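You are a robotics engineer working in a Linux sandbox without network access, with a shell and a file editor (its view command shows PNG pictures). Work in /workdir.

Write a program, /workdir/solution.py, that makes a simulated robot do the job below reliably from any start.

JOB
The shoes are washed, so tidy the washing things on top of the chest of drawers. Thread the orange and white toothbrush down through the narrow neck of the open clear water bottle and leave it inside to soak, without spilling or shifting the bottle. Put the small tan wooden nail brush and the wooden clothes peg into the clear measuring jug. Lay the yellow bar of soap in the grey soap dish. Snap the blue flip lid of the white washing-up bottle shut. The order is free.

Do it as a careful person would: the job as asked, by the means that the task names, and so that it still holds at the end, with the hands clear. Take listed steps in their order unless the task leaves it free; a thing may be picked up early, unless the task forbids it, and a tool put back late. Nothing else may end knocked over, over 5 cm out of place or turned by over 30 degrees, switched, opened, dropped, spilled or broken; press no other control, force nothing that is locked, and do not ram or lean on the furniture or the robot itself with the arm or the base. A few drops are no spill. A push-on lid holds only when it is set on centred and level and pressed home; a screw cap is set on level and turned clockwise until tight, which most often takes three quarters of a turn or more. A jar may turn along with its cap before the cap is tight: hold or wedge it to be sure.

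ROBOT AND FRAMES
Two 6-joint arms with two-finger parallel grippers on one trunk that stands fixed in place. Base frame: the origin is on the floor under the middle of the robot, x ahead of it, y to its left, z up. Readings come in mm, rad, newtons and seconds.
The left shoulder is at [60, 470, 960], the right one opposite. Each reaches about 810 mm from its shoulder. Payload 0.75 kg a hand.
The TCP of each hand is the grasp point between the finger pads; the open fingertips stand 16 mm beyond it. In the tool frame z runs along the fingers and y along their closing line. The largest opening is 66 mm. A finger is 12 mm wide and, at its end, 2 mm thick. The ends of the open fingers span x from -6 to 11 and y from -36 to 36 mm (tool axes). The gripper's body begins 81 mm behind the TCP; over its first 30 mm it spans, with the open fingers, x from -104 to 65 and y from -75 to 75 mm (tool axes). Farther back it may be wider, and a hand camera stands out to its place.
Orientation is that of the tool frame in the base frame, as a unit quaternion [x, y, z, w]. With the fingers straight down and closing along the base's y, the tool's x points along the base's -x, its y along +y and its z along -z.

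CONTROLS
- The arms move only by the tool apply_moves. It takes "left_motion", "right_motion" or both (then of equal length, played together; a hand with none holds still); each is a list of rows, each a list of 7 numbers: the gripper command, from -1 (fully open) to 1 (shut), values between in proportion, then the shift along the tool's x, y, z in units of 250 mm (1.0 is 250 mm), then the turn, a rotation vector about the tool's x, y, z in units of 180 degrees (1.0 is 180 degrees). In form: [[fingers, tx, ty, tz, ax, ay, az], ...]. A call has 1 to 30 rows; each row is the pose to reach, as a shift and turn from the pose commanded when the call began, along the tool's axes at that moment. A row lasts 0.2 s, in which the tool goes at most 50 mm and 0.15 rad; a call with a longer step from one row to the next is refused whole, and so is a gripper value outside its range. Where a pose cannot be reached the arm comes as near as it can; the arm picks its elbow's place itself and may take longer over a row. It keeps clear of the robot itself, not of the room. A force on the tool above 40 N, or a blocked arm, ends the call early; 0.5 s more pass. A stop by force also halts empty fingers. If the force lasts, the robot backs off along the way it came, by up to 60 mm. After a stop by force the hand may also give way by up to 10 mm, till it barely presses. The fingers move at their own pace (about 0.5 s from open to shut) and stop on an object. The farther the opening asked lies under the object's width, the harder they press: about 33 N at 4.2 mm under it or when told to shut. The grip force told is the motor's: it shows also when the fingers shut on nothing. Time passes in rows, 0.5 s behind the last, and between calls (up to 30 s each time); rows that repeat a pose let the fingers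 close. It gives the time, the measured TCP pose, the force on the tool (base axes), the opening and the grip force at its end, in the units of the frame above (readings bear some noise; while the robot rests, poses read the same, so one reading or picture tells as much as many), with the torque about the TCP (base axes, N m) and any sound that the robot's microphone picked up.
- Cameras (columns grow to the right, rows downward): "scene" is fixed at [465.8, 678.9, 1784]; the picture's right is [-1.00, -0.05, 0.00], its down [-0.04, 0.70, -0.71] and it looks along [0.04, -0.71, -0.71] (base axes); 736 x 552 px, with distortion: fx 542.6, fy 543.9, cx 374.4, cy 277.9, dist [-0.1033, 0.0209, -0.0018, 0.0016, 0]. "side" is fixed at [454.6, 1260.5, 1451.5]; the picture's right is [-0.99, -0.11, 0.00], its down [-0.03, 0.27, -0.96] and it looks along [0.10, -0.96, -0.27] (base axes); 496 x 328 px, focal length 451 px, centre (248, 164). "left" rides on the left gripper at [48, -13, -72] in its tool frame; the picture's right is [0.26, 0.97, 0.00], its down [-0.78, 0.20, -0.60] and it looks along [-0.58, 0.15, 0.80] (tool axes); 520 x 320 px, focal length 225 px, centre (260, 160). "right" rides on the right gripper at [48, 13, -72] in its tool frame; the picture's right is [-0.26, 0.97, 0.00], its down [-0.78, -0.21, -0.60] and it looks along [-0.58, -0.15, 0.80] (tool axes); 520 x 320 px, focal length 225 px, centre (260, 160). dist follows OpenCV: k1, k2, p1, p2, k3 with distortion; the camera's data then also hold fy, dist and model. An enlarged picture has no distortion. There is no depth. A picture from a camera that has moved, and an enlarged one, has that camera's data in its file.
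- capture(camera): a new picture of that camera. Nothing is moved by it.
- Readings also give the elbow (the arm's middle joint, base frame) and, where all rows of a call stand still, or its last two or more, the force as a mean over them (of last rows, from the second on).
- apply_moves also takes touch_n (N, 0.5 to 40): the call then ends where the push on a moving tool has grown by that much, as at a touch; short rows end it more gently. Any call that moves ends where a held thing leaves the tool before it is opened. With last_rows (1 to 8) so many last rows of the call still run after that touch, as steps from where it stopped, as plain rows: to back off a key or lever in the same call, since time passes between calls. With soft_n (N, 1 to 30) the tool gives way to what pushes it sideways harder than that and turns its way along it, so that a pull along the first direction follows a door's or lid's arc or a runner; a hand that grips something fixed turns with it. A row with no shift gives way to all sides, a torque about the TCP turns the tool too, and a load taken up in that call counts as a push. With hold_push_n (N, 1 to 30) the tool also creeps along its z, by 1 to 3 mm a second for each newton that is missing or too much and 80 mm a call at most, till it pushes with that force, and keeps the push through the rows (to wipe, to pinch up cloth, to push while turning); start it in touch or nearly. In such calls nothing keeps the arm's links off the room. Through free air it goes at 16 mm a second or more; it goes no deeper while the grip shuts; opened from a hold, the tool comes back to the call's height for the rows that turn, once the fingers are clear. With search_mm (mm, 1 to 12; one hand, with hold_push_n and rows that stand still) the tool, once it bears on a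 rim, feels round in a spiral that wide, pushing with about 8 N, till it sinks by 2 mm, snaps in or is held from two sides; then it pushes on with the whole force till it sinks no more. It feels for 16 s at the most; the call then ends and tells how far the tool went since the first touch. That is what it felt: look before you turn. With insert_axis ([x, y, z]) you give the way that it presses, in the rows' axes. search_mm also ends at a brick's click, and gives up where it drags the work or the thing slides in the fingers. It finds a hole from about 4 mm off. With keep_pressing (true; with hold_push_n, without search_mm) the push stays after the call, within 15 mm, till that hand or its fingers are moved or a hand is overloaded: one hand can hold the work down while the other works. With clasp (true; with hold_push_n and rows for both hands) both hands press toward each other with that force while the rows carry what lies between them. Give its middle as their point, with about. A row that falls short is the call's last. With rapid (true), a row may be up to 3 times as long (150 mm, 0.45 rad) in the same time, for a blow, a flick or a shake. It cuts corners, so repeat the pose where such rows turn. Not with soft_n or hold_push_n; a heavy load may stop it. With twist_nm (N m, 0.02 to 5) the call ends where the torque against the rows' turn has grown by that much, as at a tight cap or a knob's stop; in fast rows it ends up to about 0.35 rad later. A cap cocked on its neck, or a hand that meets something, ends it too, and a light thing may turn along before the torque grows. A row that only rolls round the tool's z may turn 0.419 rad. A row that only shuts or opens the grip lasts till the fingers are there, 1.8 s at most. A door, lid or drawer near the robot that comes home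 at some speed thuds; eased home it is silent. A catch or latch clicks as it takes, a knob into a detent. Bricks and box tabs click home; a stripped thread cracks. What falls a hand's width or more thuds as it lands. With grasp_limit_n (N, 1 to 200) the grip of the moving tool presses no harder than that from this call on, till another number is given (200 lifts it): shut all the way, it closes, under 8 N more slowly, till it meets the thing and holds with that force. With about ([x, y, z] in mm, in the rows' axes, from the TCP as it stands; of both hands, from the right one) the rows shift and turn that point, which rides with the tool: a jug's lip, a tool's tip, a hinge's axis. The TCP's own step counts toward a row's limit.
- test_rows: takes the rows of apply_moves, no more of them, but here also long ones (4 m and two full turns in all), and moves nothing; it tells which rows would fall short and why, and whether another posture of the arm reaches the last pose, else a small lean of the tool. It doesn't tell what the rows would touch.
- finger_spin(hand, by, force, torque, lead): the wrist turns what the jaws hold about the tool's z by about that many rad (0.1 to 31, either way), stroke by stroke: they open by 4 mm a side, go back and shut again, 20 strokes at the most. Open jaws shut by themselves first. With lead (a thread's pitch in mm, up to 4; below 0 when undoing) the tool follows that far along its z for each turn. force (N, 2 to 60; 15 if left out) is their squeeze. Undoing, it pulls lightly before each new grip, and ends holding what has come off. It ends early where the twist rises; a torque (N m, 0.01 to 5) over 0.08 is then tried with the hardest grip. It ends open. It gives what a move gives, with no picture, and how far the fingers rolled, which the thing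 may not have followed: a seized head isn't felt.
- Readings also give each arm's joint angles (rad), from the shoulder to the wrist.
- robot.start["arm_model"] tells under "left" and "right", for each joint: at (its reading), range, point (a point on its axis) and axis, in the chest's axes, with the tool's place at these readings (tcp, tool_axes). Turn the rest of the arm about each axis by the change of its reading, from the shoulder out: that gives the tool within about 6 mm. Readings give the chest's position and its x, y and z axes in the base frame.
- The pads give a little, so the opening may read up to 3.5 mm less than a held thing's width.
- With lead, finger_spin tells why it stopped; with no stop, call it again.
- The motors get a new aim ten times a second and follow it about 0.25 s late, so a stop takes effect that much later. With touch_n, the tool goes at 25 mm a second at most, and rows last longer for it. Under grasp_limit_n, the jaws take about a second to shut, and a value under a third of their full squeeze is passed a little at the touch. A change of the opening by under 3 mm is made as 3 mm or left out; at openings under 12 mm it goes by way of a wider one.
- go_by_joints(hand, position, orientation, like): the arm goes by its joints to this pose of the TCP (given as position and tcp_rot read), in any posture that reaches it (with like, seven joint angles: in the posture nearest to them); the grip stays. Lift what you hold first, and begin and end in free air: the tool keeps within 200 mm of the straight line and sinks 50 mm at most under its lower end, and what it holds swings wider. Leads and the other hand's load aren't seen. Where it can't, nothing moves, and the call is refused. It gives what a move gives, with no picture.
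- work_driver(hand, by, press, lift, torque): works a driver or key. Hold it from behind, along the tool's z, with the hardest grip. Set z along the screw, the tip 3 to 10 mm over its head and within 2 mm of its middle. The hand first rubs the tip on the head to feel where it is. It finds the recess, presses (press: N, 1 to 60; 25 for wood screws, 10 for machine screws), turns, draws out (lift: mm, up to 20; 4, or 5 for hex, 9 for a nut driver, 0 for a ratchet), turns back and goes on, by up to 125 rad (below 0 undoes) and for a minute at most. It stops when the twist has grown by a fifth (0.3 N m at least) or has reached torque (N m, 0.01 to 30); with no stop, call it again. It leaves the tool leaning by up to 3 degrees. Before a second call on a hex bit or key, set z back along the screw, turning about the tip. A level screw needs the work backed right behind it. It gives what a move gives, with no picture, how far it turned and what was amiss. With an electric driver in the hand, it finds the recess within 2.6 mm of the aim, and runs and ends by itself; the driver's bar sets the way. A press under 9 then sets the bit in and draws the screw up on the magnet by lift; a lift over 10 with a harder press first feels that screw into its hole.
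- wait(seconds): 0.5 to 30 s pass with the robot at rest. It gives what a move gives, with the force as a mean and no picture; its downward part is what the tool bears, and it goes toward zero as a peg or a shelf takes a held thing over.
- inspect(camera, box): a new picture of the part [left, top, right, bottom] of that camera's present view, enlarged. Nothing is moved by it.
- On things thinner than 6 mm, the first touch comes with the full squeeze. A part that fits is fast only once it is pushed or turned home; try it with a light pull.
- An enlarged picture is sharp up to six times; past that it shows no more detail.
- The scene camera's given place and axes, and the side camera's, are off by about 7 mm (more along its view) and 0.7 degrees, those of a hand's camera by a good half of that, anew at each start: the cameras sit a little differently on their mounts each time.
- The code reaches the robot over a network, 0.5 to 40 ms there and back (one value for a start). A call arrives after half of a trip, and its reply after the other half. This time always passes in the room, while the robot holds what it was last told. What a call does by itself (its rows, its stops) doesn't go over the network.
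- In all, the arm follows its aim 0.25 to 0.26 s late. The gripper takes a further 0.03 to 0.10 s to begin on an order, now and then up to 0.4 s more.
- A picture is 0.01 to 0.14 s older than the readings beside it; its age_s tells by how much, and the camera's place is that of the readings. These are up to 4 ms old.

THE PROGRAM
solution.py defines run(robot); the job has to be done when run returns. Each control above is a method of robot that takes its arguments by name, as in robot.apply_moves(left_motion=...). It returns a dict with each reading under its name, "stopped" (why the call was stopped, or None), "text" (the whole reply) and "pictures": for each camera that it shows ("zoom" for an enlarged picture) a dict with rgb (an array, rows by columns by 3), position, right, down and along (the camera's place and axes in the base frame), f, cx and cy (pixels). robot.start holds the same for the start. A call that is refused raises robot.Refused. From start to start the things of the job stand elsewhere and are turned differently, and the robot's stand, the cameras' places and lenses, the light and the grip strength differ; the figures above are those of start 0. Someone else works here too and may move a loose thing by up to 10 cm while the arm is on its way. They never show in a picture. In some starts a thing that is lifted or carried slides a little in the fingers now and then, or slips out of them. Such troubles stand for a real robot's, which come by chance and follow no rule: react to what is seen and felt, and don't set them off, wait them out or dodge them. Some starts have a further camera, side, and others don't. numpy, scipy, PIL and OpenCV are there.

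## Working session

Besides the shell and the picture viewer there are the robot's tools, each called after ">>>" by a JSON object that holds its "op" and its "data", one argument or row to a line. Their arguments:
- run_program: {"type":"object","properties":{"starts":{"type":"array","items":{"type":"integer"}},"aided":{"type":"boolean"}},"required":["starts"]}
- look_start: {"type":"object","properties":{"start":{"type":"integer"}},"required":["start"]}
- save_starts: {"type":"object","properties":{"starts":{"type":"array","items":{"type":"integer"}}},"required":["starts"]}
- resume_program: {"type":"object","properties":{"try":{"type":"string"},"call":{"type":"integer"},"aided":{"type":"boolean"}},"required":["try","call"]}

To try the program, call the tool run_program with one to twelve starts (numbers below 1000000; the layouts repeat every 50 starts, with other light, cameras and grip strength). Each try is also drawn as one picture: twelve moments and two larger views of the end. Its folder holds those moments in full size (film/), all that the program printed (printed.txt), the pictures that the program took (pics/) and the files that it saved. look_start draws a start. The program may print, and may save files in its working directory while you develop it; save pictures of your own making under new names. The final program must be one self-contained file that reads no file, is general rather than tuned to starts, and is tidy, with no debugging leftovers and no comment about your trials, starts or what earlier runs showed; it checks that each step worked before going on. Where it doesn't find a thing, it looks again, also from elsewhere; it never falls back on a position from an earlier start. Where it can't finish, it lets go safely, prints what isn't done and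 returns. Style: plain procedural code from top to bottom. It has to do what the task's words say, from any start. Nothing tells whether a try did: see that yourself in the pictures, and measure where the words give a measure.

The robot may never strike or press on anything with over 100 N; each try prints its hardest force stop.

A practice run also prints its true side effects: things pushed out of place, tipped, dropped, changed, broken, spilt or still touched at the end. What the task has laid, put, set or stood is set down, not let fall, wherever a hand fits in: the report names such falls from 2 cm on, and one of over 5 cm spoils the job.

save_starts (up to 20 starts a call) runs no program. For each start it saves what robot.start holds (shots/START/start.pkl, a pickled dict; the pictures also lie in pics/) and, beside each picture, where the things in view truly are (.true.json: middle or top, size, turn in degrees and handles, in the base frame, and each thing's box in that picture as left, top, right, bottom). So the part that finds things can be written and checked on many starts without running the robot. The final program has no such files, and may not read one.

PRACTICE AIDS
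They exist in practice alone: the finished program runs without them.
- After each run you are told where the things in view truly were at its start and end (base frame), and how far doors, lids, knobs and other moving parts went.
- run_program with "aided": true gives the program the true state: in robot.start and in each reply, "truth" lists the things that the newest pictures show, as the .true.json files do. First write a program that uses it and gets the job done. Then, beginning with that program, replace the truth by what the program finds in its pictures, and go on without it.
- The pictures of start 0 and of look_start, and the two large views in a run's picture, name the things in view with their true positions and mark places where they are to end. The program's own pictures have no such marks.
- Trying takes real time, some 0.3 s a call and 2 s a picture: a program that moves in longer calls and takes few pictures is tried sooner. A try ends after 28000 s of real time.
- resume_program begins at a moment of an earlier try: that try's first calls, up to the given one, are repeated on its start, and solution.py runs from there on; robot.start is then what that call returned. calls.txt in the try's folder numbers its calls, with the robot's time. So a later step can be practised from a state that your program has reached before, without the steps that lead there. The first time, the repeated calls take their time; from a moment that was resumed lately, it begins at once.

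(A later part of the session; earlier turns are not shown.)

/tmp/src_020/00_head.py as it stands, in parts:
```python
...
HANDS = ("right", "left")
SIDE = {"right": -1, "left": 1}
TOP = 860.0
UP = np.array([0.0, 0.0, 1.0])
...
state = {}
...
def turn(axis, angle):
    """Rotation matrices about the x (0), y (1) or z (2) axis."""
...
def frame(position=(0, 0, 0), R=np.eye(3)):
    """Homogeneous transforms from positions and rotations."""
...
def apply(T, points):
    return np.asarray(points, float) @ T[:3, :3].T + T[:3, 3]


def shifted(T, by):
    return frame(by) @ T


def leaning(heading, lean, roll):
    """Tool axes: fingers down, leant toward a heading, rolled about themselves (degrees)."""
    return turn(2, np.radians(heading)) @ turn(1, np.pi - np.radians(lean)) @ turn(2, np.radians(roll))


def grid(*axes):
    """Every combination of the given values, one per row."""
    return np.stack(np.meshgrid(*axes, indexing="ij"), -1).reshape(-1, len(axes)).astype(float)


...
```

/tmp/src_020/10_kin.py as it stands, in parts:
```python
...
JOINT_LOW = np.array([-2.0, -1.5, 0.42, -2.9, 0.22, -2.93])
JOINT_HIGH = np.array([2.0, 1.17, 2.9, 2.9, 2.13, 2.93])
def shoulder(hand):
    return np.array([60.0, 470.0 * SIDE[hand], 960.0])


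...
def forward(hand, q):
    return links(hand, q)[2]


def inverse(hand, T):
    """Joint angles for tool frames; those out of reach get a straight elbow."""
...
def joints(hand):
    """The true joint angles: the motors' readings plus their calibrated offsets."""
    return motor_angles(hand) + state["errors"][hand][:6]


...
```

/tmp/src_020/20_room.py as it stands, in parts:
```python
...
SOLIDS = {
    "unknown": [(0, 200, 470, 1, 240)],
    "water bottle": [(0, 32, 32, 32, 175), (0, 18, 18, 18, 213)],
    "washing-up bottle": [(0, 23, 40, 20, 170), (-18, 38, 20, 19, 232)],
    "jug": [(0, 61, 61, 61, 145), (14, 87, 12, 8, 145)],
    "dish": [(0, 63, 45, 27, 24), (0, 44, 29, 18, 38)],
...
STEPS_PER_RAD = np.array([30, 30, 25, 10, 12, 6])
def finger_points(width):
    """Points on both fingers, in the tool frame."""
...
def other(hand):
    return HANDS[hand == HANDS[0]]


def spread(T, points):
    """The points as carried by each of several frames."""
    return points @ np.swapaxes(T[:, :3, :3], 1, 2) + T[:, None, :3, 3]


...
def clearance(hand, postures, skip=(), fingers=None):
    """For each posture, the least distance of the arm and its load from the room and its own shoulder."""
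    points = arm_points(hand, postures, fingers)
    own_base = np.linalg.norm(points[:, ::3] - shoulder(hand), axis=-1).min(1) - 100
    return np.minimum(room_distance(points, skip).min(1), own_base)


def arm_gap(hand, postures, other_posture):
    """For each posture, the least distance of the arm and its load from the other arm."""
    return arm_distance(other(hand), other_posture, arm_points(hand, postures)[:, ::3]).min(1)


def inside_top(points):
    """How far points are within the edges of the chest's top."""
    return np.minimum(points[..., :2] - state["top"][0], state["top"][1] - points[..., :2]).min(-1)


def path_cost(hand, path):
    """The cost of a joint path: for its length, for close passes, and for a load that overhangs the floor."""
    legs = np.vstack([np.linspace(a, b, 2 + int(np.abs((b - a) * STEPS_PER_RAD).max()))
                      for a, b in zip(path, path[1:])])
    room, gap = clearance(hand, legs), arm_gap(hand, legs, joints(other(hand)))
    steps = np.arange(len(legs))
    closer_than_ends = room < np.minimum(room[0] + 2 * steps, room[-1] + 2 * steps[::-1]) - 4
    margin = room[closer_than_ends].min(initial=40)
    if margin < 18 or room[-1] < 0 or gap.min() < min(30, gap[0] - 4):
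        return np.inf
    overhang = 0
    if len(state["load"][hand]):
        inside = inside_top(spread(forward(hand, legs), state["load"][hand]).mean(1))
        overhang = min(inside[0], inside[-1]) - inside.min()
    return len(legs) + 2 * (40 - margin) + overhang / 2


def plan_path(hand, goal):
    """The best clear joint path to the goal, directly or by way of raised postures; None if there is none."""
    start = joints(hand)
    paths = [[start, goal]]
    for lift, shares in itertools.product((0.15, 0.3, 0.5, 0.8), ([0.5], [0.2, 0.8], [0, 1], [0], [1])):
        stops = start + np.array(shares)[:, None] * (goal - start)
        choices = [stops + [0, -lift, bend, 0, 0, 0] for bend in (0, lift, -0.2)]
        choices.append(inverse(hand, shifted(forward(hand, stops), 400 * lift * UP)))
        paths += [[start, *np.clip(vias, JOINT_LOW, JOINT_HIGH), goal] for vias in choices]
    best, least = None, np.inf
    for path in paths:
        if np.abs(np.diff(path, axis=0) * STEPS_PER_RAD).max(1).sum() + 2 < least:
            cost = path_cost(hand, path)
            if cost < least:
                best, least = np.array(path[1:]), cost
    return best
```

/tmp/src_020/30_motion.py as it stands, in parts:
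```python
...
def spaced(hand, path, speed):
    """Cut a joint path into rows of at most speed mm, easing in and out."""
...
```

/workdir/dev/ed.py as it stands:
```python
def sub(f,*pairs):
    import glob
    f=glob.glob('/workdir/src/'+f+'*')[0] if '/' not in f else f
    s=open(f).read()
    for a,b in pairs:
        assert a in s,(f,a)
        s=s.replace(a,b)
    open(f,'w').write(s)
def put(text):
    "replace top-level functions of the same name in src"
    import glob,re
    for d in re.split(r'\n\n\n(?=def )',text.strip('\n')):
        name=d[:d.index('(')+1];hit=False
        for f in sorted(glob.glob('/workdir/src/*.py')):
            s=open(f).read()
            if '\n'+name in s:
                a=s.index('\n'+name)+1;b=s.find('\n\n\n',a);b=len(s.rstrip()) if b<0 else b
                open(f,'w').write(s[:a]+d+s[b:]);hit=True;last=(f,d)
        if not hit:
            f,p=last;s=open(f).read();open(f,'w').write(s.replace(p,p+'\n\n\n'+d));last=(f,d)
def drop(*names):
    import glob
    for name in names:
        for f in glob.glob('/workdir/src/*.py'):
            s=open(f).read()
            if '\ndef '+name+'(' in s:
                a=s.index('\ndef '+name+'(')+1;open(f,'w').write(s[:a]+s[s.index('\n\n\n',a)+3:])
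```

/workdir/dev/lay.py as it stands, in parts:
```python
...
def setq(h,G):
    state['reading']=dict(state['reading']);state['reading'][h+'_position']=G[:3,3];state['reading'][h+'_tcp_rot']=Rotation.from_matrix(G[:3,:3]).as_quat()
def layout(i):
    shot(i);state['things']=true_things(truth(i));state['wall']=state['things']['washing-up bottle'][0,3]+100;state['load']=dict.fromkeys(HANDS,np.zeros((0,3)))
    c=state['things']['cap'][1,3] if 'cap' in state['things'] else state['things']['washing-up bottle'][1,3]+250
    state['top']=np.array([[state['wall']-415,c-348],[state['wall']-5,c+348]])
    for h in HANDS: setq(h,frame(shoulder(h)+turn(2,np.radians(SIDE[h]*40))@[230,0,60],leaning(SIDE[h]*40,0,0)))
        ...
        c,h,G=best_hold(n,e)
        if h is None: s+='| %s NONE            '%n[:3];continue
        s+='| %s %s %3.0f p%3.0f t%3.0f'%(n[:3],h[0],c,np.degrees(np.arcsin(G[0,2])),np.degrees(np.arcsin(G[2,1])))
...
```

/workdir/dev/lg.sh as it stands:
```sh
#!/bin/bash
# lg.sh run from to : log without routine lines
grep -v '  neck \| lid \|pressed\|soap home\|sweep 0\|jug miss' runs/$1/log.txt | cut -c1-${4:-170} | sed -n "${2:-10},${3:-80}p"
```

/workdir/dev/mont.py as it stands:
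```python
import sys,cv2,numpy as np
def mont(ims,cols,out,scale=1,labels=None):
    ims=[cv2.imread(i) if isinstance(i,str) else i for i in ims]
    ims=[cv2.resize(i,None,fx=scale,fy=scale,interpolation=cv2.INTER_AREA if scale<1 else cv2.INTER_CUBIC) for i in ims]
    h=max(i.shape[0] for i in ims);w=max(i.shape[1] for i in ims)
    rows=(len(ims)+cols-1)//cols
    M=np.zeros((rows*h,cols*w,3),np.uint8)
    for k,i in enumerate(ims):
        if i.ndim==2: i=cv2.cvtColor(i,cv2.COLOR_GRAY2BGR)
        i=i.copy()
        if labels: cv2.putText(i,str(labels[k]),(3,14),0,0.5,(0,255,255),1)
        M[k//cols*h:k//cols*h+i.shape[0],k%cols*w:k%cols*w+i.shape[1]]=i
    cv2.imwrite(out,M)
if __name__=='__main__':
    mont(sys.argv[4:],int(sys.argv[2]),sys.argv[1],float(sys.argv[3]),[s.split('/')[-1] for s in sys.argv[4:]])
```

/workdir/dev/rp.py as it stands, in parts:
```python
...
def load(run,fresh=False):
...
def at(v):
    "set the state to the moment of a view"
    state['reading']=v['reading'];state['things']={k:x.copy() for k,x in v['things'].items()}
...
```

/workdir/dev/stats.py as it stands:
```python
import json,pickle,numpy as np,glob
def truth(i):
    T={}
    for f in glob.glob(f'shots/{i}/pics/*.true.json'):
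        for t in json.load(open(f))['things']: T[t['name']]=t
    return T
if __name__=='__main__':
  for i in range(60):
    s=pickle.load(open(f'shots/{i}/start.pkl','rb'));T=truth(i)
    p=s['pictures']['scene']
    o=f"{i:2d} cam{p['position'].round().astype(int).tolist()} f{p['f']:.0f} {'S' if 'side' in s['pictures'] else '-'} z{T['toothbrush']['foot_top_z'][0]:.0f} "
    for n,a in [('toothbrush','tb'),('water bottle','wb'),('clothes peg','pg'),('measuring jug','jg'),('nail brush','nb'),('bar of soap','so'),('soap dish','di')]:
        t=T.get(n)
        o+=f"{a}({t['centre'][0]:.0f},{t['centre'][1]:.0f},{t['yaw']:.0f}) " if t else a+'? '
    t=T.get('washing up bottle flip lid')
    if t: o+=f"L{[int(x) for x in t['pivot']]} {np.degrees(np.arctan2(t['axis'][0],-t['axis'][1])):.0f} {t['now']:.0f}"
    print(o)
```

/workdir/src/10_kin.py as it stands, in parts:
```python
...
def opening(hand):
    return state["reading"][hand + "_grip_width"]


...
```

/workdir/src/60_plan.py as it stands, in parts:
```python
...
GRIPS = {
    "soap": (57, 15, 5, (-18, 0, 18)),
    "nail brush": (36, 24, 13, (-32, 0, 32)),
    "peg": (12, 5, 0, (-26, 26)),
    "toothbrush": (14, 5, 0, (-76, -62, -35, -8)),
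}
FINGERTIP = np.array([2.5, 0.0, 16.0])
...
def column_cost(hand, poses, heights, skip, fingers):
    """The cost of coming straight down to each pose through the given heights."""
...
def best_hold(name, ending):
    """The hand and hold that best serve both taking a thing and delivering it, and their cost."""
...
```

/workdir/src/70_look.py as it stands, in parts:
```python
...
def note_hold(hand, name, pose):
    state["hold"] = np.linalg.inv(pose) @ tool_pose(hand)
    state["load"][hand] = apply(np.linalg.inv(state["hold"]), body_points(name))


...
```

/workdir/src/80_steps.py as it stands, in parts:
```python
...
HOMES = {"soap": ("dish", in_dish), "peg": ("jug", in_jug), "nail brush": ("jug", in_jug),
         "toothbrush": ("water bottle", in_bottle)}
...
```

>>> {"op": "run_program", "data": {
  "starts": [35,36,38,39,41,42,43,45],
  "aided": true
}}

```text
start 35: the program ran to its end; ended at 903 s after 662 calls; force stops 0; side effects: none; picture: runs/021_start35/film.png
truly, at the start (base frame, mm): toothbrush middle [494.0, 18.0, 868.0], turned -73.0 degrees; water bottle middle [510.0, -129.0, 966.0], turned 160.0 degrees; clothes peg middle [376.0, 127.0, 865.0], turned -50.0 degrees; measuring jug middle [571.0, 214.0, 932.0], turned 14.0 degrees; nail brush middle [376.0, -25.0, 877.0], turned 34.0 degrees; washing up bottle flip lid middle [600.0, -300.0, 1074.0], turned to 150.0 degrees (shut 0.0, open 150.0); bar of soap middle [368.0, -132.0, 875.0], turned 106.0 degrees; soap dish middle [527.0, -276.0, 872.0], turned -81.0 degrees; washing up bottle middle [640.0, -300.0, 963.0], turned 90.0 degrees; light switch rocker middle [736.0, -480.0, 1243.0], turned to 7.0 degrees (shut -7.0, open 7.0)
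truly, at the end (base frame, mm): toothbrush middle [518.0, -129.0, 959.0], turned 164.0 degrees; water bottle middle [510.0, -129.0, 966.0], turned 160.0 degrees; clothes peg middle [567.0, 218.0, 869.0], turned 121.0 degrees; measuring jug middle [571.0, 213.0, 932.0], turned 14.0 degrees; nail brush middle [692.0, 109.0, 878.0], turned -172.0 degrees; washing up bottle flip lid middle [600.0, -300.0, 1074.0], turned to 150.0 degrees (shut 0.0, open 150.0); bar of soap middle [523.0, -274.0, 884.0], turned 100.0 degrees; soap dish middle [527.0, -276.0, 872.0], turned -81.0 degrees
truly, parts that move: washing up bottle flip lid turns from 0 (shut) to 150 (open) degrees: 150 at the start, 150 to 150 on the way, 150 at the end; light switch rocker turns from -7 (shut) to 7 (open) degrees: 7 at the start, 7 to 7 on the way, 7 at the end; top chest drawer slides from 0 (shut) to 313 (open) mm: 0 at the start, 0 to 0 on the way, 0 at the end; second chest drawer slides from 0 (shut) to 313 (open) mm: 0 at the start, 0 to 0 on the way, 0 at the end
Not done: nail brush
 real 1818s cpu 227s

start 36: the program ran to its end; ended at 885 s after 553 calls; force stops 0; side effects: none; picture: runs/021_start36/film.png
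truly, at the start (base frame, mm): toothbrush middle [479.0, -15.0, 868.0], turned -87.0 degrees; water bottle middle [586.0, -27.0, 966.0], turned 99.0 degrees; clothes peg middle [341.0, 238.0, 865.0], turned 68.0 degrees; measuring jug middle [650.0, 208.0, 932.0], turned -136.0 degrees; nail brush middle [373.0, 75.0, 877.0], turned -104.0 degrees; washing up bottle flip lid middle [600.0, -300.0, 1074.0], turned to 150.0 degrees (shut 0.0, open 150.0); bar of soap middle [370.0, -127.0, 875.0], turned 5.0 degrees; soap dish middle [528.0, -289.0, 872.0], turned 126.0 degrees; washing up bottle middle [640.0, -300.0, 963.0], turned 90.0 degrees; light switch rocker middle [736.0, -480.0, 1243.0], turned to 7.0 degrees (shut -7.0, open 7.0)
truly, at the end (base frame, mm): toothbrush middle [582.0, -22.0, 959.0], turned 133.0 degrees; water bottle middle [586.0, -27.0, 966.0], turned 99.0 degrees; clothes peg middle [670.0, 218.0, 869.0], turned 166.0 degrees; measuring jug middle [650.0, 208.0, 932.0], turned -135.0 degrees; nail brush middle [669.0, 100.0, 877.0], turned 6.0 degrees; washing up bottle flip lid middle [600.0, -300.0, 1074.0], turned to 150.0 degrees (shut 0.0, open 150.0); bar of soap middle [531.0, -287.0, 884.0], turned -53.0 degrees; soap dish middle [528.0, -289.0, 872.0], turned 126.0 degrees
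truly, parts that move: washing up bottle flip lid turns from 0 (shut) to 150 (open) degrees: 150 at the start, 150 to 150 on the way, 150 at the end; light switch rocker turns from -7 (shut) to 7 (open) degrees: 7 at the start, 7 to 7 on the way, 7 at the end; top chest drawer slides from 0 (shut) to 313 (open) mm: 0 at the start, 0 to 0 on the way, 0 at the end; second chest drawer slides from 0 (shut) to 313 (open) mm: 0 at the start, 0 to 0 on the way, 0 at the end
Not done: nail brush
 real 1669s cpu 206s

start 38: the program ran to its end; ended at 690 s after 472 calls; force stops 0; side effects: toothbrush was dropped, not set down; clothes peg was dropped, not set down; picture: runs/021_start38/film.png
truly, at the start (base frame, mm): toothbrush middle [458.0, -51.0, 868.0], turned -11.0 degrees; water bottle middle [673.0, -140.0, 966.0], turned -145.0 degrees; clothes peg middle [437.0, 263.0, 865.0], turned 9.0 degrees; measuring jug middle [674.0, 252.0, 932.0], turned -93.0 degrees; nail brush middle [399.0, 118.0, 877.0], turned 153.0 degrees; washing up bottle flip lid middle [600.0, -250.0, 1074.0], turned to 150.0 degrees (shut 0.0, open 150.0); bar of soap middle [396.0, -200.0, 875.0], turned -44.0 degrees; soap dish middle [526.0, -186.0, 872.0], turned 5.0 degrees; light switch rocker middle [736.0, -430.0, 1243.0], turned to 7.0 degrees (shut -7.0, open 7.0)
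truly, at the end (base frame, mm): toothbrush middle [614.0, -107.0, 868.0], turned 93.0 degrees; water bottle middle [673.0, -140.0, 966.0], turned -145.0 degrees; clothes peg middle [688.0, 279.0, 869.0], turned 129.0 degrees; measuring jug middle [677.0, 254.0, 932.0], turned -95.0 degrees; nail brush middle [666.0, 247.0, 912.0], turned -1.0 degrees; washing up bottle flip lid middle [600.0, -250.0, 1074.0], turned to 150.0 degrees (shut 0.0, open 150.0); bar of soap middle [526.0, -186.0, 884.0], turned 5.0 degrees; soap dish middle [526.0, -186.0, 872.0], turned 5.0 degrees
truly, parts that move: washing up bottle flip lid turns from 0 (shut) to 150 (open) degrees: 150 at the start, 150 to 150 on the way, 150 at the end; light switch rocker turns from -7 (shut) to 7 (open) degrees: 7 at the start, 7 to 7 on the way, 7 at the end; top chest drawer slides from 0 (shut) to 313 (open) mm: 0 at the start, 0 to 0 on the way, 0 at the end; second chest drawer slides from 0 (shut) to 313 (open) mm: 0 at the start, 0 to 0 on the way, 0 at the end
Not done: toothbrush
 real 1310s cpu 157s

start 39: the program ran to its end; ended at 1233 s after 644 calls; force stops 0; side effects: none; picture: runs/021_start39/film.png
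truly, at the start (base frame, mm): toothbrush middle [517.0, -137.0, 868.0], turned 0.0 degrees; water bottle middle [674.0, -253.0, 966.0], turned 156.0 degrees; clothes peg middle [414.0, 111.0, 865.0], turned 83.0 degrees; measuring jug middle [607.0, 81.0, 932.0], turned -109.0 degrees; nail brush middle [346.0, -96.0, 877.0], turned 104.0 degrees; washing up bottle flip lid middle [600.0, -400.0, 1074.0], turned to 150.0 degrees (shut 0.0, open 150.0); bar of soap middle [393.0, -321.0, 875.0], turned -76.0 degrees; soap dish middle [519.0, -367.0, 872.0], turned 50.0 degrees; washing up bottle middle [640.0, -400.0, 963.0], turned 90.0 degrees
truly, at the end (base frame, mm): toothbrush middle [674.0, -258.0, 959.0], turned -88.0 degrees; water bottle middle [674.0, -253.0, 966.0], turned 156.0 degrees; clothes peg middle [614.0, 86.0, 869.0], turned 156.0 degrees; measuring jug middle [607.0, 81.0, 932.0], turned -109.0 degrees; nail brush middle [627.0, 111.0, 909.0], turned 146.0 degrees; washing up bottle flip lid middle [600.0, -400.0, 1074.0], turned to 150.0 degrees (shut 0.0, open 150.0); bar of soap middle [520.0, -368.0, 884.0], turned 50.0 degrees; soap dish middle [519.0, -368.0, 872.0], turned 50.0 degrees; washing up bottle middle [640.0, -400.0, 963.0], turned 90.0 degrees
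truly, parts that move: washing up bottle flip lid turns from 0 (shut) to 150 (open) degrees: 150 at the start, 150 to 150 on the way, 150 at the end; light switch rocker turns from -7 (shut) to 7 (open) degrees: 7 at the start, 7 to 7 on the way, 7 at the end; top chest drawer slides from 0 (shut) to 313 (open) mm: 0 at the start, 0 to 0 on the way, 0 at the end; second chest drawer slides from 0 (shut) to 313 (open) mm: 0 at the start, 0 to 0 on the way, 0 at the end
All done.
 real 2163s cpu 259s

start 41: the program ran to its end; ended at 961 s after 631 calls; force stops 0; side effects: none; picture: runs/021_start41/film.png
truly, at the start (base frame, mm): toothbrush middle [480.0, 79.0, 868.0], turned 102.0 degrees; water bottle middle [550.0, -93.0, 966.0], turned 103.0 degrees; clothes peg middle [562.0, 113.0, 865.0], turned -112.0 degrees; measuring jug middle [669.0, 188.0, 932.0], turned 91.0 degrees; nail brush middle [365.0, 19.0, 877.0], turned 28.0 degrees; washing up bottle flip lid middle [600.0, -300.0, 1074.0], turned to 150.0 degrees (shut 0.0, open 150.0); bar of soap middle [384.0, -316.0, 875.0], turned 63.0 degrees; soap dish middle [526.0, -220.0, 872.0], turned -31.0 degrees; washing up bottle middle [640.0, -300.0, 963.0], turned 90.0 degrees; light switch rocker middle [736.0, -480.0, 1243.0], turned to 7.0 degrees (shut -7.0, open 7.0)
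truly, at the end (base frame, mm): toothbrush middle [545.0, -92.0, 959.0], turned 176.0 degrees; water bottle middle [550.0, -93.0, 966.0], turned 103.0 degrees; clothes peg middle [674.0, 167.0, 869.0], turned 149.0 degrees; measuring jug middle [669.0, 188.0, 932.0], turned 91.0 degrees; nail brush middle [647.0, 177.0, 919.0], turned 169.0 degrees; washing up bottle flip lid middle [600.0, -300.0, 1074.0], turned to 150.0 degrees (shut 0.0, open 150.0); bar of soap middle [527.0, -221.0, 884.0], turned 148.0 degrees; soap dish middle [526.0, -220.0, 872.0], turned -31.0 degrees
truly, parts that move: washing up bottle flip lid turns from 0 (shut) to 150 (open) degrees: 150 at the start, 150 to 150 on the way, 150 at the end; light switch rocker turns from -7 (shut) to 7 (open) degrees: 7 at the start, 7 to 7 on the way, 7 at the end; top chest drawer slides from 0 (shut) to 313 (open) mm: 0 at the start, 0 to 0 on the way, 0 at the end; second chest drawer slides from 0 (shut) to 313 (open) mm: 0 at the start, 0 to 0 on the way, 0 at the end
All done.
 real 1931s cpu 196s

start 42: the program ran to its end; ended at 1528 s after 767 calls; force stops 11, the hardest at 40 N; side effects: none; picture: runs/021_start42/film.png
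truly, at the start (base frame, mm): toothbrush middle [560.0, -100.0, 868.0], turned 128.0 degrees; water bottle middle [714.0, -220.0, 966.0], turned 28.0 degrees; clothes peg middle [560.0, 207.0, 865.0], turned -123.0 degrees; measuring jug middle [716.0, 131.0, 932.0], turned -83.0 degrees; nail brush middle [480.0, 122.0, 877.0], turned 5.0 degrees; washing up bottle flip lid middle [650.0, -350.0, 1074.0], turned to 150.0 degrees (shut 0.0, open 150.0); bar of soap middle [548.0, -228.0, 875.0], turned -179.0 degrees; soap dish middle [536.0, -390.0, 872.0], turned -59.0 degrees
truly, at the end (base frame, mm): toothbrush middle [764.0, -338.0, 868.0], turned 106.0 degrees; water bottle middle [714.0, -220.0, 966.0], turned 28.0 degrees; clothes peg middle [727.0, 151.0, 869.0], turned 155.0 degrees; measuring jug middle [731.0, 135.0, 932.0], turned -81.0 degrees; nail brush middle [708.0, 161.0, 920.0], turned 153.0 degrees; washing up bottle flip lid middle [650.0, -350.0, 1074.0], turned to 150.0 degrees (shut 0.0, open 150.0); bar of soap middle [581.0, -374.0, 884.0], turned 118.0 degrees; soap dish middle [586.0, -373.0, 872.0], turned -62.0 degrees
truly, parts that move: washing up bottle flip lid turns from 0 (shut) to 150 (open) degrees: 150 at the start, 150 to 150 on the way, 150 at the end; light switch rocker turns from -7 (shut) to 7 (open) degrees: 7 at the start, 7 to 7 on the way, 7 at the end; top chest drawer slides from 0 (shut) to 313 (open) mm: 0 at the start, 0 to 0 on the way, 0 at the end; second chest drawer slides from 0 (shut) to 313 (open) mm: 0 at the start, 0 to 0 on the way, 0 at the end
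Not done: toothbrush
 real 2658s cpu 173s

start 43: the program ran to its end; ended at 874 s after 520 calls; force stops 0; side effects: none; picture: runs/021_start43/film.png
truly, at the start (base frame, mm): toothbrush middle [506.0, -84.0, 868.0], turned -111.0 degrees; water bottle middle [613.0, -171.0, 966.0], turned 113.0 degrees; clothes peg middle [516.0, 103.0, 865.0], turned 104.0 degrees; measuring jug middle [664.0, 89.0, 933.0], turned -176.0 degrees; nail brush middle [360.0, -82.0, 877.0], turned 120.0 degrees; washing up bottle flip lid middle [600.0, -400.0, 1074.0], turned to 150.0 degrees (shut 0.0, open 150.0); bar of soap middle [400.0, -213.0, 875.0], turned -81.0 degrees; soap dish middle [528.0, -414.0, 872.0], turned -24.0 degrees; washing up bottle middle [640.0, -400.0, 963.0], turned 90.0 degrees
truly, at the end (base frame, mm): toothbrush middle [608.0, -172.0, 959.0], turned -165.0 degrees; water bottle middle [613.0, -171.0, 966.0], turned 113.0 degrees; clothes peg middle [654.0, 109.0, 899.0], turned -31.0 degrees; measuring jug middle [664.0, 89.0, 933.0], turned -176.0 degrees; nail brush middle [651.0, -90.0, 878.0], turned 67.0 degrees; washing up bottle flip lid middle [600.0, -400.0, 1074.0], turned to 150.0 degrees (shut 0.0, open 150.0); bar of soap middle [530.0, -413.0, 884.0], turned 155.0 degrees; soap dish middle [528.0, -414.0, 872.0], turned -24.0 degrees
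truly, parts that move: washing up bottle flip lid turns from 0 (shut) to 150 (open) degrees: 150 at the start, 150 to 150 on the way, 150 at the end; light switch rocker turns from -7 (shut) to 7 (open) degrees: 7 at the start, 7 to 7 on the way, 7 at the end; top chest drawer slides from 0 (shut) to 313 (open) mm: 0 at the start, 0 to 0 on the way, 0 at the end; second chest drawer slides from 0 (shut) to 313 (open) mm: 0 at the start, 0 to 0 on the way, 0 at the end
Not done: nail brush
 real 1680s cpu 220s

start 45: the program ran to its end; ended at 800 s after 455 calls; force stops 4, the hardest at 40 N; side effects: none; picture: runs/021_start45/film.png
truly, at the start (base frame, mm): toothbrush middle [514.0, -187.0, 868.0], turned 123.0 degrees; water bottle middle [630.0, -157.0, 966.0], turned -6.0 degrees; clothes peg middle [357.0, -8.0, 865.0], turned 27.0 degrees; measuring jug middle [608.0, 119.0, 932.0], turned -5.0 degrees; nail brush middle [471.0, 4.0, 877.0], turned -3.0 degrees; washing up bottle flip lid middle [600.0, -400.0, 1074.0], turned to 150.0 degrees (shut 0.0, open 150.0); bar of soap middle [350.0, -294.0, 875.0], turned -111.0 degrees; soap dish middle [442.0, -437.0, 872.0], turned -100.0 degrees; washing up bottle middle [640.0, -400.0, 963.0], turned 90.0 degrees
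truly, at the end (base frame, mm): toothbrush middle [626.0, -159.0, 959.0], turned -147.0 degrees; water bottle middle [631.0, -158.0, 966.0], turned -7.0 degrees; clothes peg middle [613.0, 105.0, 896.0], turned 143.0 degrees; measuring jug middle [608.0, 119.0, 932.0], turned -5.0 degrees; nail brush middle [672.0, -47.0, 877.0], turned -74.0 degrees; washing up bottle flip lid middle [600.0, -400.0, 1074.0], turned to 150.0 degrees (shut 0.0, open 150.0); bar of soap middle [439.0, -438.0, 884.0], turned -100.0 degrees; soap dish middle [442.0, -437.0, 872.0], turned -99.0 degrees; washing up bottle middle [640.0, -400.0, 963.0], turned 90.0 degrees
truly, parts that move: washing up bottle flip lid turns from 0 (shut) to 150 (open) degrees: 150 at the start, 150 to 150 on the way, 150 at the end; light switch rocker turns from -7 (shut) to 7 (open) degrees: 7 at the start, 7 to 7 on the way, 7 at the end; top chest drawer slides from 0 (shut) to 313 (open) mm: 0 at the start, 0 to 0 on the way, 0 at the end; second chest drawer slides from 0 (shut) to 313 (open) mm: 0 at the start, 0 to 0 on the way, 0 at the end
Not done: nail brush
 real 1415s cpu 182s
```

```bash
cd /workdir; for s in 35 36 38 42 43 45; do echo "== $s"; grep 'STAGED\|push\|bad width\|sight \(soap\|nail\|peg\|tooth\).* \(8\|10\|12\)$\|isn' runs/021_start$s/log.txt | cut -c1-120 | awk '{k=$3$4$5$6$7$8; if(k!=p)print; p=k}' | head -24; done
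```

```text
== 35
[67 121s] STAGED soap 0.73 [ 369.4 -128.9   53.1]
[157 271s] STAGED peg 0.60 [504.6 152.2 226.2]
[254 440s] STAGED nail brush 0.73 [510.3  98.7 220.2]
[294 501s] push nail brush inf None None
The toothbrush isn't where it was seen before.
[380 647s] STAGED toothbrush 0.26 [416.6  82.5 190.4]
[575 842s] push nail brush inf None None
== 36
The soap isn't where it was seen before.
[82 165s] STAGED soap 0.50 [ 470.6 -156.2   45.4]
[109 218s] sight soap [ 471.  -156.5    0. ] 156 tilt 0 support 2.50 10
[172 313s] STAGED peg 0.35 [471.6 227.4 140.9]
[199 370s] sight peg [485.1 168.7   0. ] 6 tilt 0 support 0.92 10
[258 476s] STAGED nail brush 0.61 [527.9 128.2 284.3]
[284 530s] sight nail brush [668.7 101.5   0. ] 6 tilt 0 support 2.15 10
[293 536s] push nail brush inf None None
[337 601s] STAGED toothbrush 0.43 [479.7  33.4 283.3]
[385 680s] sight toothbrush [481.3  37.6   0. ] -65 tilt 0 support 2.37 10
[454 774s] push nail brush inf None None
== 38
[61 118s] STAGED soap 0.99 [ 528.1 -185.9   56.7]
[87 165s] sight soap [ 528.4 -185.8   10.2] 3 tilt 5 support 2.12 10
[141 246s] STAGED peg 0.27 [439.1 266.4 336. ]
[167 296s] sight peg [438.9 208.9   0. ] 19 tilt 0 support 2.42 10
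[227 393s] STAGED nail brush 0.54 [556.2 187.2 304.1]
[253 441s] sight nail brush [613.6 228.4   0. ] 136 tilt 0 support 1.79 10
[312 526s] STAGED toothbrush 0.41 [604.7 -48.7 359.9]
[355 591s] sight toothbrush [613.5 -45.9   0. ] 90 tilt 0 support 5.07 10
[355 591s] push toothbrush 112 left [  0.3 -46.    0. ]
[376 624s] push toothbrush 112 left [  1.4 -46.    0. ]
[397 657s] push toothbrush inf None None
== 42
[56 123s] STAGED soap 0.62 [ 549.5 -325.6  104.8]
[83 190s] sight soap [ 603.5 -247.1    0. ] 156 tilt 0 support 3.65 8
[138 279s] STAGED peg 0.25 [609.2 193.  127.3]
[165 350s] sight peg [638.8 194.3   0. ] 81 tilt 0 support 1.92 8
[233 450s] STAGED nail brush 0.48 [605.8 106.  261.7]
[259 519s] sight nail brush [581.4  88.2   0. ] 121 tilt 0 support 1.67 8
[343 631s] STAGED toothbrush 0.62 [ 685.4 -239.9  339.4]
[383 713s] sight toothbrush [ 785.1 -352.1    0. ] 90 tilt 0 support 0.45 8
[418 791s] sight toothbrush [ 782.1 -348.6    0. ] 90 tilt 0 support 0.40 8
[453 868s] sight toothbrush [ 779.4 -349.3    0. ] 89 tilt 0 support 0.41 8
[495 947s] sight toothbrush [ 783.6 -350.8    0. ] 91 tilt 0 support 0.39 8
[530 1026s] sight toothbrush [ 779.3 -349.1    0. ] 87 tilt 0 support 0.40 8
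[565 1103s] sight toothbrush [ 782.5 -351.5    0. ] 90 tilt 0 support 0.40 8
[600 1181s] sight toothbrush [ 782.  -350.4    0. ] 93 tilt 0 support 0.43 8
[642 1261s] sight toothbrush [ 783.2 -355.6    0. ] 92 tilt 0 support 0.47 8
[677 1339s] sight toothbrush [ 782.1 -349.7    0. ] 92 tilt 0 support 0.41 8
[712 1418s] sight toothbrush [ 780.9 -349.1    0. ] 93 tilt 0 support 0.48 8
[747 1497s] sight toothbrush [ 779.9 -341.6    0. ] 90 tilt 0 support 0.47 8
== 43
[63 122s] STAGED soap 0.69 [ 472.7 -288.4  103.2]
[90 174s] sight soap [ 427.3 -199.2    0. ] 99 tilt 0 support 2.08 10
[143 260s] STAGED peg 0.24 [525.3  96.9 304.3]
[170 317s] sight peg [551.8  92.3   0. ] 40 tilt 0 support 1.75 10
The nail brush isn't where it was seen before.
[260 506s] STAGED nail brush 0.48 [533.  -31.9 280.7]
[286 559s] sight nail brush [627.9 -81.6   0. ] -102 tilt 0 support 3.54 10
[292 559s] push nail brush inf None None
[312 595s] STAGED toothbrush 0.31 [522.4 -87.9 186.5]
[354 664s] sight toothbrush [522.4 -31.1   0. ] -87 tilt 0 support 2.75 10
[445 782s] push nail brush 111 right [43.8 14.1  0. ]
[466 824s] push nail brush inf None None
== 45
[55 118s] STAGED soap 0.43 [ 395.  -349.4   95.5]
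[81 178s] sight soap [ 394.9 -347.     0. ] 74 tilt 0 support 2.38 8
[131 255s] STAGED peg 0.45 [412.3 134.9 248.2]
[157 318s] sight peg [376.2 155.9   0. ] 16 tilt 0 support 1.60 8
[209 412s] STAGED nail brush 0.31 [518.9   7.5 266.3]
[235 475s] sight nail brush [614.1 -88.6   0. ] 142 tilt 0 support 2.25 8
[239 475s] push nail brush 93 right [ 9.5 70.4  0. ]
[259 517s] push nail brush 114 right [42.9 16.5  0. ]
[291 569s] push nail brush inf None None
[309 604s] STAGED toothbrush 0.27 [ 474.4 -209.2  136.3]
[349 676s] sight toothbrush [ 474.  -204.1    0. ] 133 tilt 0 support 2.76 8
[413 752s] push nail brush inf None None
```

```bash
cd /workdir; cat > /tmp/a.py <<'EOF'
import sys; sys.path.insert(0,'/workdir/dev')
from rp import *
for run,n,call in (('021_start35','nail brush',294),('021_start36','nail brush',293),('021_start38','toothbrush',356),('021_start43','nail brush',292),('021_start45','nail brush',239)):
    V=load(run);t=time.time()
    v=[v for v in V if v['n']>=call and n in v['things']][0];at(v)
    T=state['things'][n];print(run,n,T[:2,3],np.degrees(np.arctan2(T[1,0],T[0,0])),{k:x[:2,3] for k,x in state['things'].items() if k in('jug','water bottle','cap')})
    heading, lean, roll = grid(range(0, 360, 10), range(5,76,10), range(0, 360, 30)).T
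    aims = frame(R=leaning(heading, lean, roll)) @ frame(-FINGERTIP)
    for h in HANDS:
        s=''
        for a in (-0.75,0,0.75):
            P=shifted(aims,apply(T,(a*SOLIDS[n][0][1],0,SOLIDS[n][0][4])))
            c=column_cost(h,P,(0,40),(n,),finger_points(0))
            s+=' | n%d best %.0f lean %d'%(np.isfinite(c).sum(),c.min(),lean[c.argmin()])
        print('   ',h,s)
EOF
python3 /tmp/a.py; dev/lg.sh 021_start38 22 52 140
```

```text
021_start35 nail brush [690.2 127.9] -171.27851814411397 {'jug': array([556.2, 213.4]), 'water bottle': array([ 511. , -125.8]), 'cap': array([700.7, -46. ])}
    right  | n0 best inf lean 5 | n0 best inf lean 5 | n0 best inf lean 5
    left  | n0 best inf lean 5 | n0 best inf lean 5 | n0 best inf lean 5
021_start36 nail brush [668.7 101.5] 6.230507598508018 {'jug': array([658.8, 220.1]), 'water bottle': array([585.8, -25.5]), 'cap': array([699.6, -48.2])}
    right  | n0 best inf lean 5 | n0 best inf lean 5 | n0 best inf lean 5
    left  | n23 best 7 lean 65 | n0 best inf lean 5 | n0 best inf lean 5
021_start38 toothbrush [613.5 -45.9] 90.43369576213317 {'jug': array([684.1, 270.4]), 'water bottle': array([ 678. , -138.7]), 'cap': array([704.5,   0.5])}
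    right  | n89 best 8 lean 45 | n96 best 8 lean 45 | n38 best 13 lean 55
    left  | n0 best inf lean 5 | n21 best 15 lean 55 | n135 best 8 lean 45
021_start43 nail brush [627.9 -81.6] -102.13187266429074 {'jug': array([678.2,  92.7]), 'water bottle': array([ 611.3, -169.6]), 'cap': array([ 698.4, -147.6])}
    right  | n28 best 3 lean 45 | n30 best 4 lean 55 | n26 best 7 lean 55
    left  | n1 best 19 lean 65 | n0 best inf lean 5 | n0 best inf lean 5
021_start45 nail brush [614.1 -88.6] 142.30363425893248 {'jug': array([591.1, 115.6]), 'water bottle': array([ 625.9, -162.1]), 'cap': array([ 695.1, -154.7])}
    right  | n14 best 13 lean 55 | n91 best 0 lean 55 | n164 best 0 lean 45
    left  | n0 best inf lean 5 | n0 best inf lean 5 | n24 best 6 lean 55
[113 196s] hold soap [ 0.7 -0.3 -0.4] [-5.3 -0.3 -0.1] support 1.88 3 w 53.4
[129 215s] --- peg direct 49 left
[129 215s] peg regrasp 64 0 left
[136 235s] sight peg [441.9 263.5   0. ] 9 tilt 0 support 2.04 3
[138 240s] grasp miss [ 0.2 -0.3  0.4]
[140 243s] bring peg cost 47 [686.9 265.9 999.1]
[141 246s] STAGED peg 0.27 [439.1 266.4 336. ]
   # 142 apply_moves {'heard': 'thud'}
The peg slipped out of the fingers.
[167 296s] sight peg [438.9 208.9   0. ] 19 tilt 0 support 2.42 10
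[173 296s] --- peg direct 57 left
[173 296s] peg regrasp 64 0 left
[180 318s] sight peg [438.6 208.6   0. ] 19 tilt 0 support 2.31 3
[186 327s] grasp miss [-1.1 -0.   0.9]
[188 329s] bring peg cost 55 [700.3 261.6 997.4]
[193 335s] sight jug [680.4 268.2   0. ] -95 tilt 0 support 0.66 3
[196 335s] hold peg [1.1 0.  0.7] [ 1.4  0.5 -0. ] support 1.27 3 w 9.0
[205 345s] filling jug 22.9 1.9
[214 357s] --- nail brush direct 37 left
[214 357s] nail brush regrasp 49 0 left
[221 380s] sight nail brush [404.3 118.7   0. ] 153 tilt 0 support 1.33 3
[224 386s] grasp miss [-0.3  0.3 -0.7]
[226 389s] bring nail brush cost 36 [ 685.1  266.6 1001.4]
[227 393s] STAGED nail brush 0.54 [556.2 187.2 304.1]
   # 228 apply_moves {'heard': 'thud'}
The nail brush slipped out of the fingers.
[253 441s] sight nail brush [613.6 228.4   0. ] 136 tilt 0 support 1.79 10
[259 441s] --- nail brush direct 69 left
[259 441s] nail brush regrasp 49 37 left
[265 459s] sight nail brush [613.9 229.7   0. ] 135 tilt 0 support 1.46 3
[267 464s] grasp miss [ 0.7 -0.1  0.5]
```

```bash
cd /workdir; cat > /tmp/e.py <<'EOF'
import sys; sys.path.insert(0,'dev')
from ed import *
put('''def path_cost(hand, path):
    """The cost of a joint path: for its length, for close passes, and for a load that is high or overhangs the floor."""
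    legs = np.vstack([np.linspace(a, b, 2 + int(np.abs((b - a) * STEPS_PER_RAD).max()))
                      for a, b in zip(path, path[1:])])
    room, gap = clearance(hand, legs), arm_gap(hand, legs, joints(other(hand)))
    steps = np.arange(len(legs))
    closer_than_ends = room < np.minimum(room[0] + 2 * steps, room[-1] + 2 * steps[::-1]) - 4
    margin = room[closer_than_ends].min(initial=40)
    if margin < 18 or room[-1] < 0 or gap.min() < min(30, gap[0] - 4):
        return np.inf
    risk = 0
    if len(state["load"][hand]):
        middles = spread(forward(hand, legs), state["load"][hand]).mean(1)
        inside = inside_top(middles)
        risk = max(min(inside[0], inside[-1], 110) - inside.min(), 0) + (((middles[:, 2] - TOP) / 100) ** 2).sum()
    return len(legs) + 2 * (40 - margin) + risk


def raised_ways(hand, start, goal):
    """Sets of stops that lead over the things between two postures."""
    ways = []
    for lift, shares in itertools.product((0.15, 0.3, 0.5, 0.8), ([0.5], [0.2, 0.8], [0, 1], [0], [1])):
        stops = start + np.array(shares)[:, None] * (goal - start)
        ways += [stops + [0, -lift, bend, 0, 0, 0] for bend in (0, lift, -0.2)]
        ways.append(inverse(hand, shifted(forward(hand, stops), 400 * lift * UP)))
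    return ways


def low_ways(hand, start, goal):
    """Sets of stops that keep a load at its height at first, and then take it to little more than that of its goal."""
    ways = []
    for first, more, back, extra in grid((0, 0.25, 0.45, 0.65), (0, 0.12, 0.3), (0, 50, 110), (0, 20, 70)):
        stops = forward(hand, start + np.array([0, first, first + more, 1])[:, None] * (goal - start))
        lowest = spread(stops, state["load"][hand])[..., 2].min(1)
        lifts = np.outer([lowest[0] - lowest[1], lowest[3] + extra - lowest[2]], UP)
        ways.append(inverse(hand, shifted(stops[1:3], lifts - [back, 0, 0])))
    return ways


def plan_path(hand, goal):
    """The best clear joint path to the goal, directly or by way of some stops; None if there is none."""
    start = joints(hand)
    ways = raised_ways(hand, start, goal) + (low_ways(hand, start, goal) if len(state["load"][hand]) else [])
    best, least = None, np.inf
    for path in [[start, goal]] + [[start, *np.clip(stops, JOINT_LOW, JOINT_HIGH), goal] for stops in ways]:
        if np.abs(np.diff(path, axis=0) * STEPS_PER_RAD).max(1).sum() + 2 < least:
            cost = path_cost(hand, path)
            if cost < least:
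                best, least = np.array(path[1:]), cost
    return best
''')
EOF
python3 /tmp/e.py; cat > dev/carry.py <<'EOF'
from lay import *
import re
old=open('/tmp/src_020/20_room.py').read();old=old[old.index('def path_cost'):].replace('path_cost','pc0').replace('plan_path','pp0');exec(old)
for i in map(int,sys.argv[1:]):
    layout(i);s='%2d '%i
    for n in HOMES:
        home,e=HOMES[n];c,h,G=best_hold(n,e)
        T=state['things'].pop(n)
        if h is None: s+='| %s NONE '%n[:3];continue
        setq(h,T@G);note_hold(h,n,T);setq(h,shifted(T@G,50*UP));state['reading'][h+'_grip_width']=GRIPS[n][0]
        goal=e(h,n,G)[0];H=TOP+SOLIDS[home][-1][4]+20-apply(goal,state['load'][h])[:,2].min();q=inverse(h,shifted(goal,H*UP))
        s+='| '+n[:3]
        for f in (pp0,plan_path):
            t=time.time();p=f(h,q)
            if p is None: s+=' none';continue
            Q=spaced(h,np.vstack([joints(h),p]),42);z=spread(forward(h,Q),state['load'][h]).mean(1)[:,2]-TOP
            s+=' [%2d %3.0f %3.0f c%2.0f]'%(len(Q),z.mean(),z.max(),clearance(h,Q).min())
        state['load'][h]=np.zeros((0,3));setq(h,frame(shoulder(h)+turn(2,np.radians(SIDE[h]*40))@[230,0,60],leaning(SIDE[h]*40,0,0)))
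    print(s,'%.1fs'%(time.time()-t),flush=True)
EOF
(python3 dev/carry.py 35 36 38 39 25 1 2 > /tmp/l1.txt 2>&1 &  python3 dev/carry.py 41 42 43 45 31 3 4 > /tmp/l2.txt 2>&1; wait); cat /tmp/l1.txt /tmp/l2.txt
```

```text
35 | soa [17 195 309 c16] [12 108 150 c16]| peg [22 204 287 c20] [23 137 206 c20]| nai [16 208 264 c20] [14 194 252 c20]| too NONE  1.4s
36 | soa [10  70  73 c 7] [10  70  73 c 7]| peg [19 171 242 c20] [19 128 220 c20]| nai [20 211 297 c20] [19 145 237 c20]| too [18 266 346 c18] [20 194 329 c20] 1.1s
38 | soa [12  96 122 c20] [11  82  93 c20]| peg [24 184 245 c20] [29 123 223 c20]| nai [28 224 312 c20] [28 142 235 c20]| too [33 294 394 c20] [32 189 328 c16] 1.5s
39 | soa [10  93 124 c20] [10  80  93 c20]| peg [22 192 278 c20] [21 127 218 c20]| nai [24 234 333 c20] [24 149 237 c20]| too [29 290 388 c19] [29 219 348 c20] 1.0s
25 | soa [ 8  94 128 c20] [ 8  79  89 c20]| peg [27 209 254 c20] [25 201 242 c20]| nai [24 194 261 c20] [24 142 235 c20]| too [20 254 330 c20] [22 191 329 c20] 1.2s
 1 | soa [16 104 143 c20] [15  82  94 c20]| peg [24 191 274 c20] [23 177 245 c20]| nai [25 229 287 c20] [24 139 234 c20]| too NONE  1.3s
 2 | soa [15  87 105 c20] [15  87 105 c20]| peg [18 182 260 c20] [18 128 219 c20]| nai [15 190 270 c20] [15 179 250 c20]| too [24 240 328 c12] [24 240 328 c12] 0.9s
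41 | soa [14  84  99 c18] [14  84  99 c18]| peg [17 183 230 c20] [15 142 206 c20]| nai [21 203 286 c20] [23 168 256 c20]| too [23 271 410 c 5] [19 196 328 c 7] 1.0s
42 | soa [10  83  99 c20] [12  84  98 c20]| peg [17 184 264 c20] [17 184 264 c20]| nai [24 220 316 c20] [24 144 236 c20]| too [21 261 345 c20] [20 213 336 c20] 1.2s
43 | soa [14  95 129 c 4] [14  75  83 c 4]| peg [24 259 357 c21] [27 175 245 c21]| nai [29 225 318 c21] [28 141 233 c21]| too [19 261 334 c20] [21 194 329 c20] 1.1s
45 | soa [ 7  91 117 c20] [ 7  74  79 c20]| peg [21 183 259 c20] [21 188 247 c20]| nai [23 258 349 c20] [22 145 238 c20]| too [24 302 476 c20] [17 226 331 c20] 1.1s
31 | soa [16  96 128 c20] [16  96 128 c20]| peg [24 205 292 c20] [25 118 220 c20]| nai [24 219 314 c20] [24 145 236 c20]| too [25 271 373 c20] [25 271 373 c20] 1.2s
 3 | soa [17 106 146 c20] [15  83  92 c20]| peg [25 210 306 c20] [29 120 208 c20]| nai [23 228 294 c20] [23 141 233 c20]| too [32 345 501 c20] [31 212 328 c12] 1.1s
 4 | soa [16  99 134 c20] [16  79  89 c20]| peg [27 218 256 c20] [24 129 219 c20]| nai [21 213 294 c20] [20 142 236 c20]| too [25 273 357 c17] [24 255 341 c20] 1.5s
```

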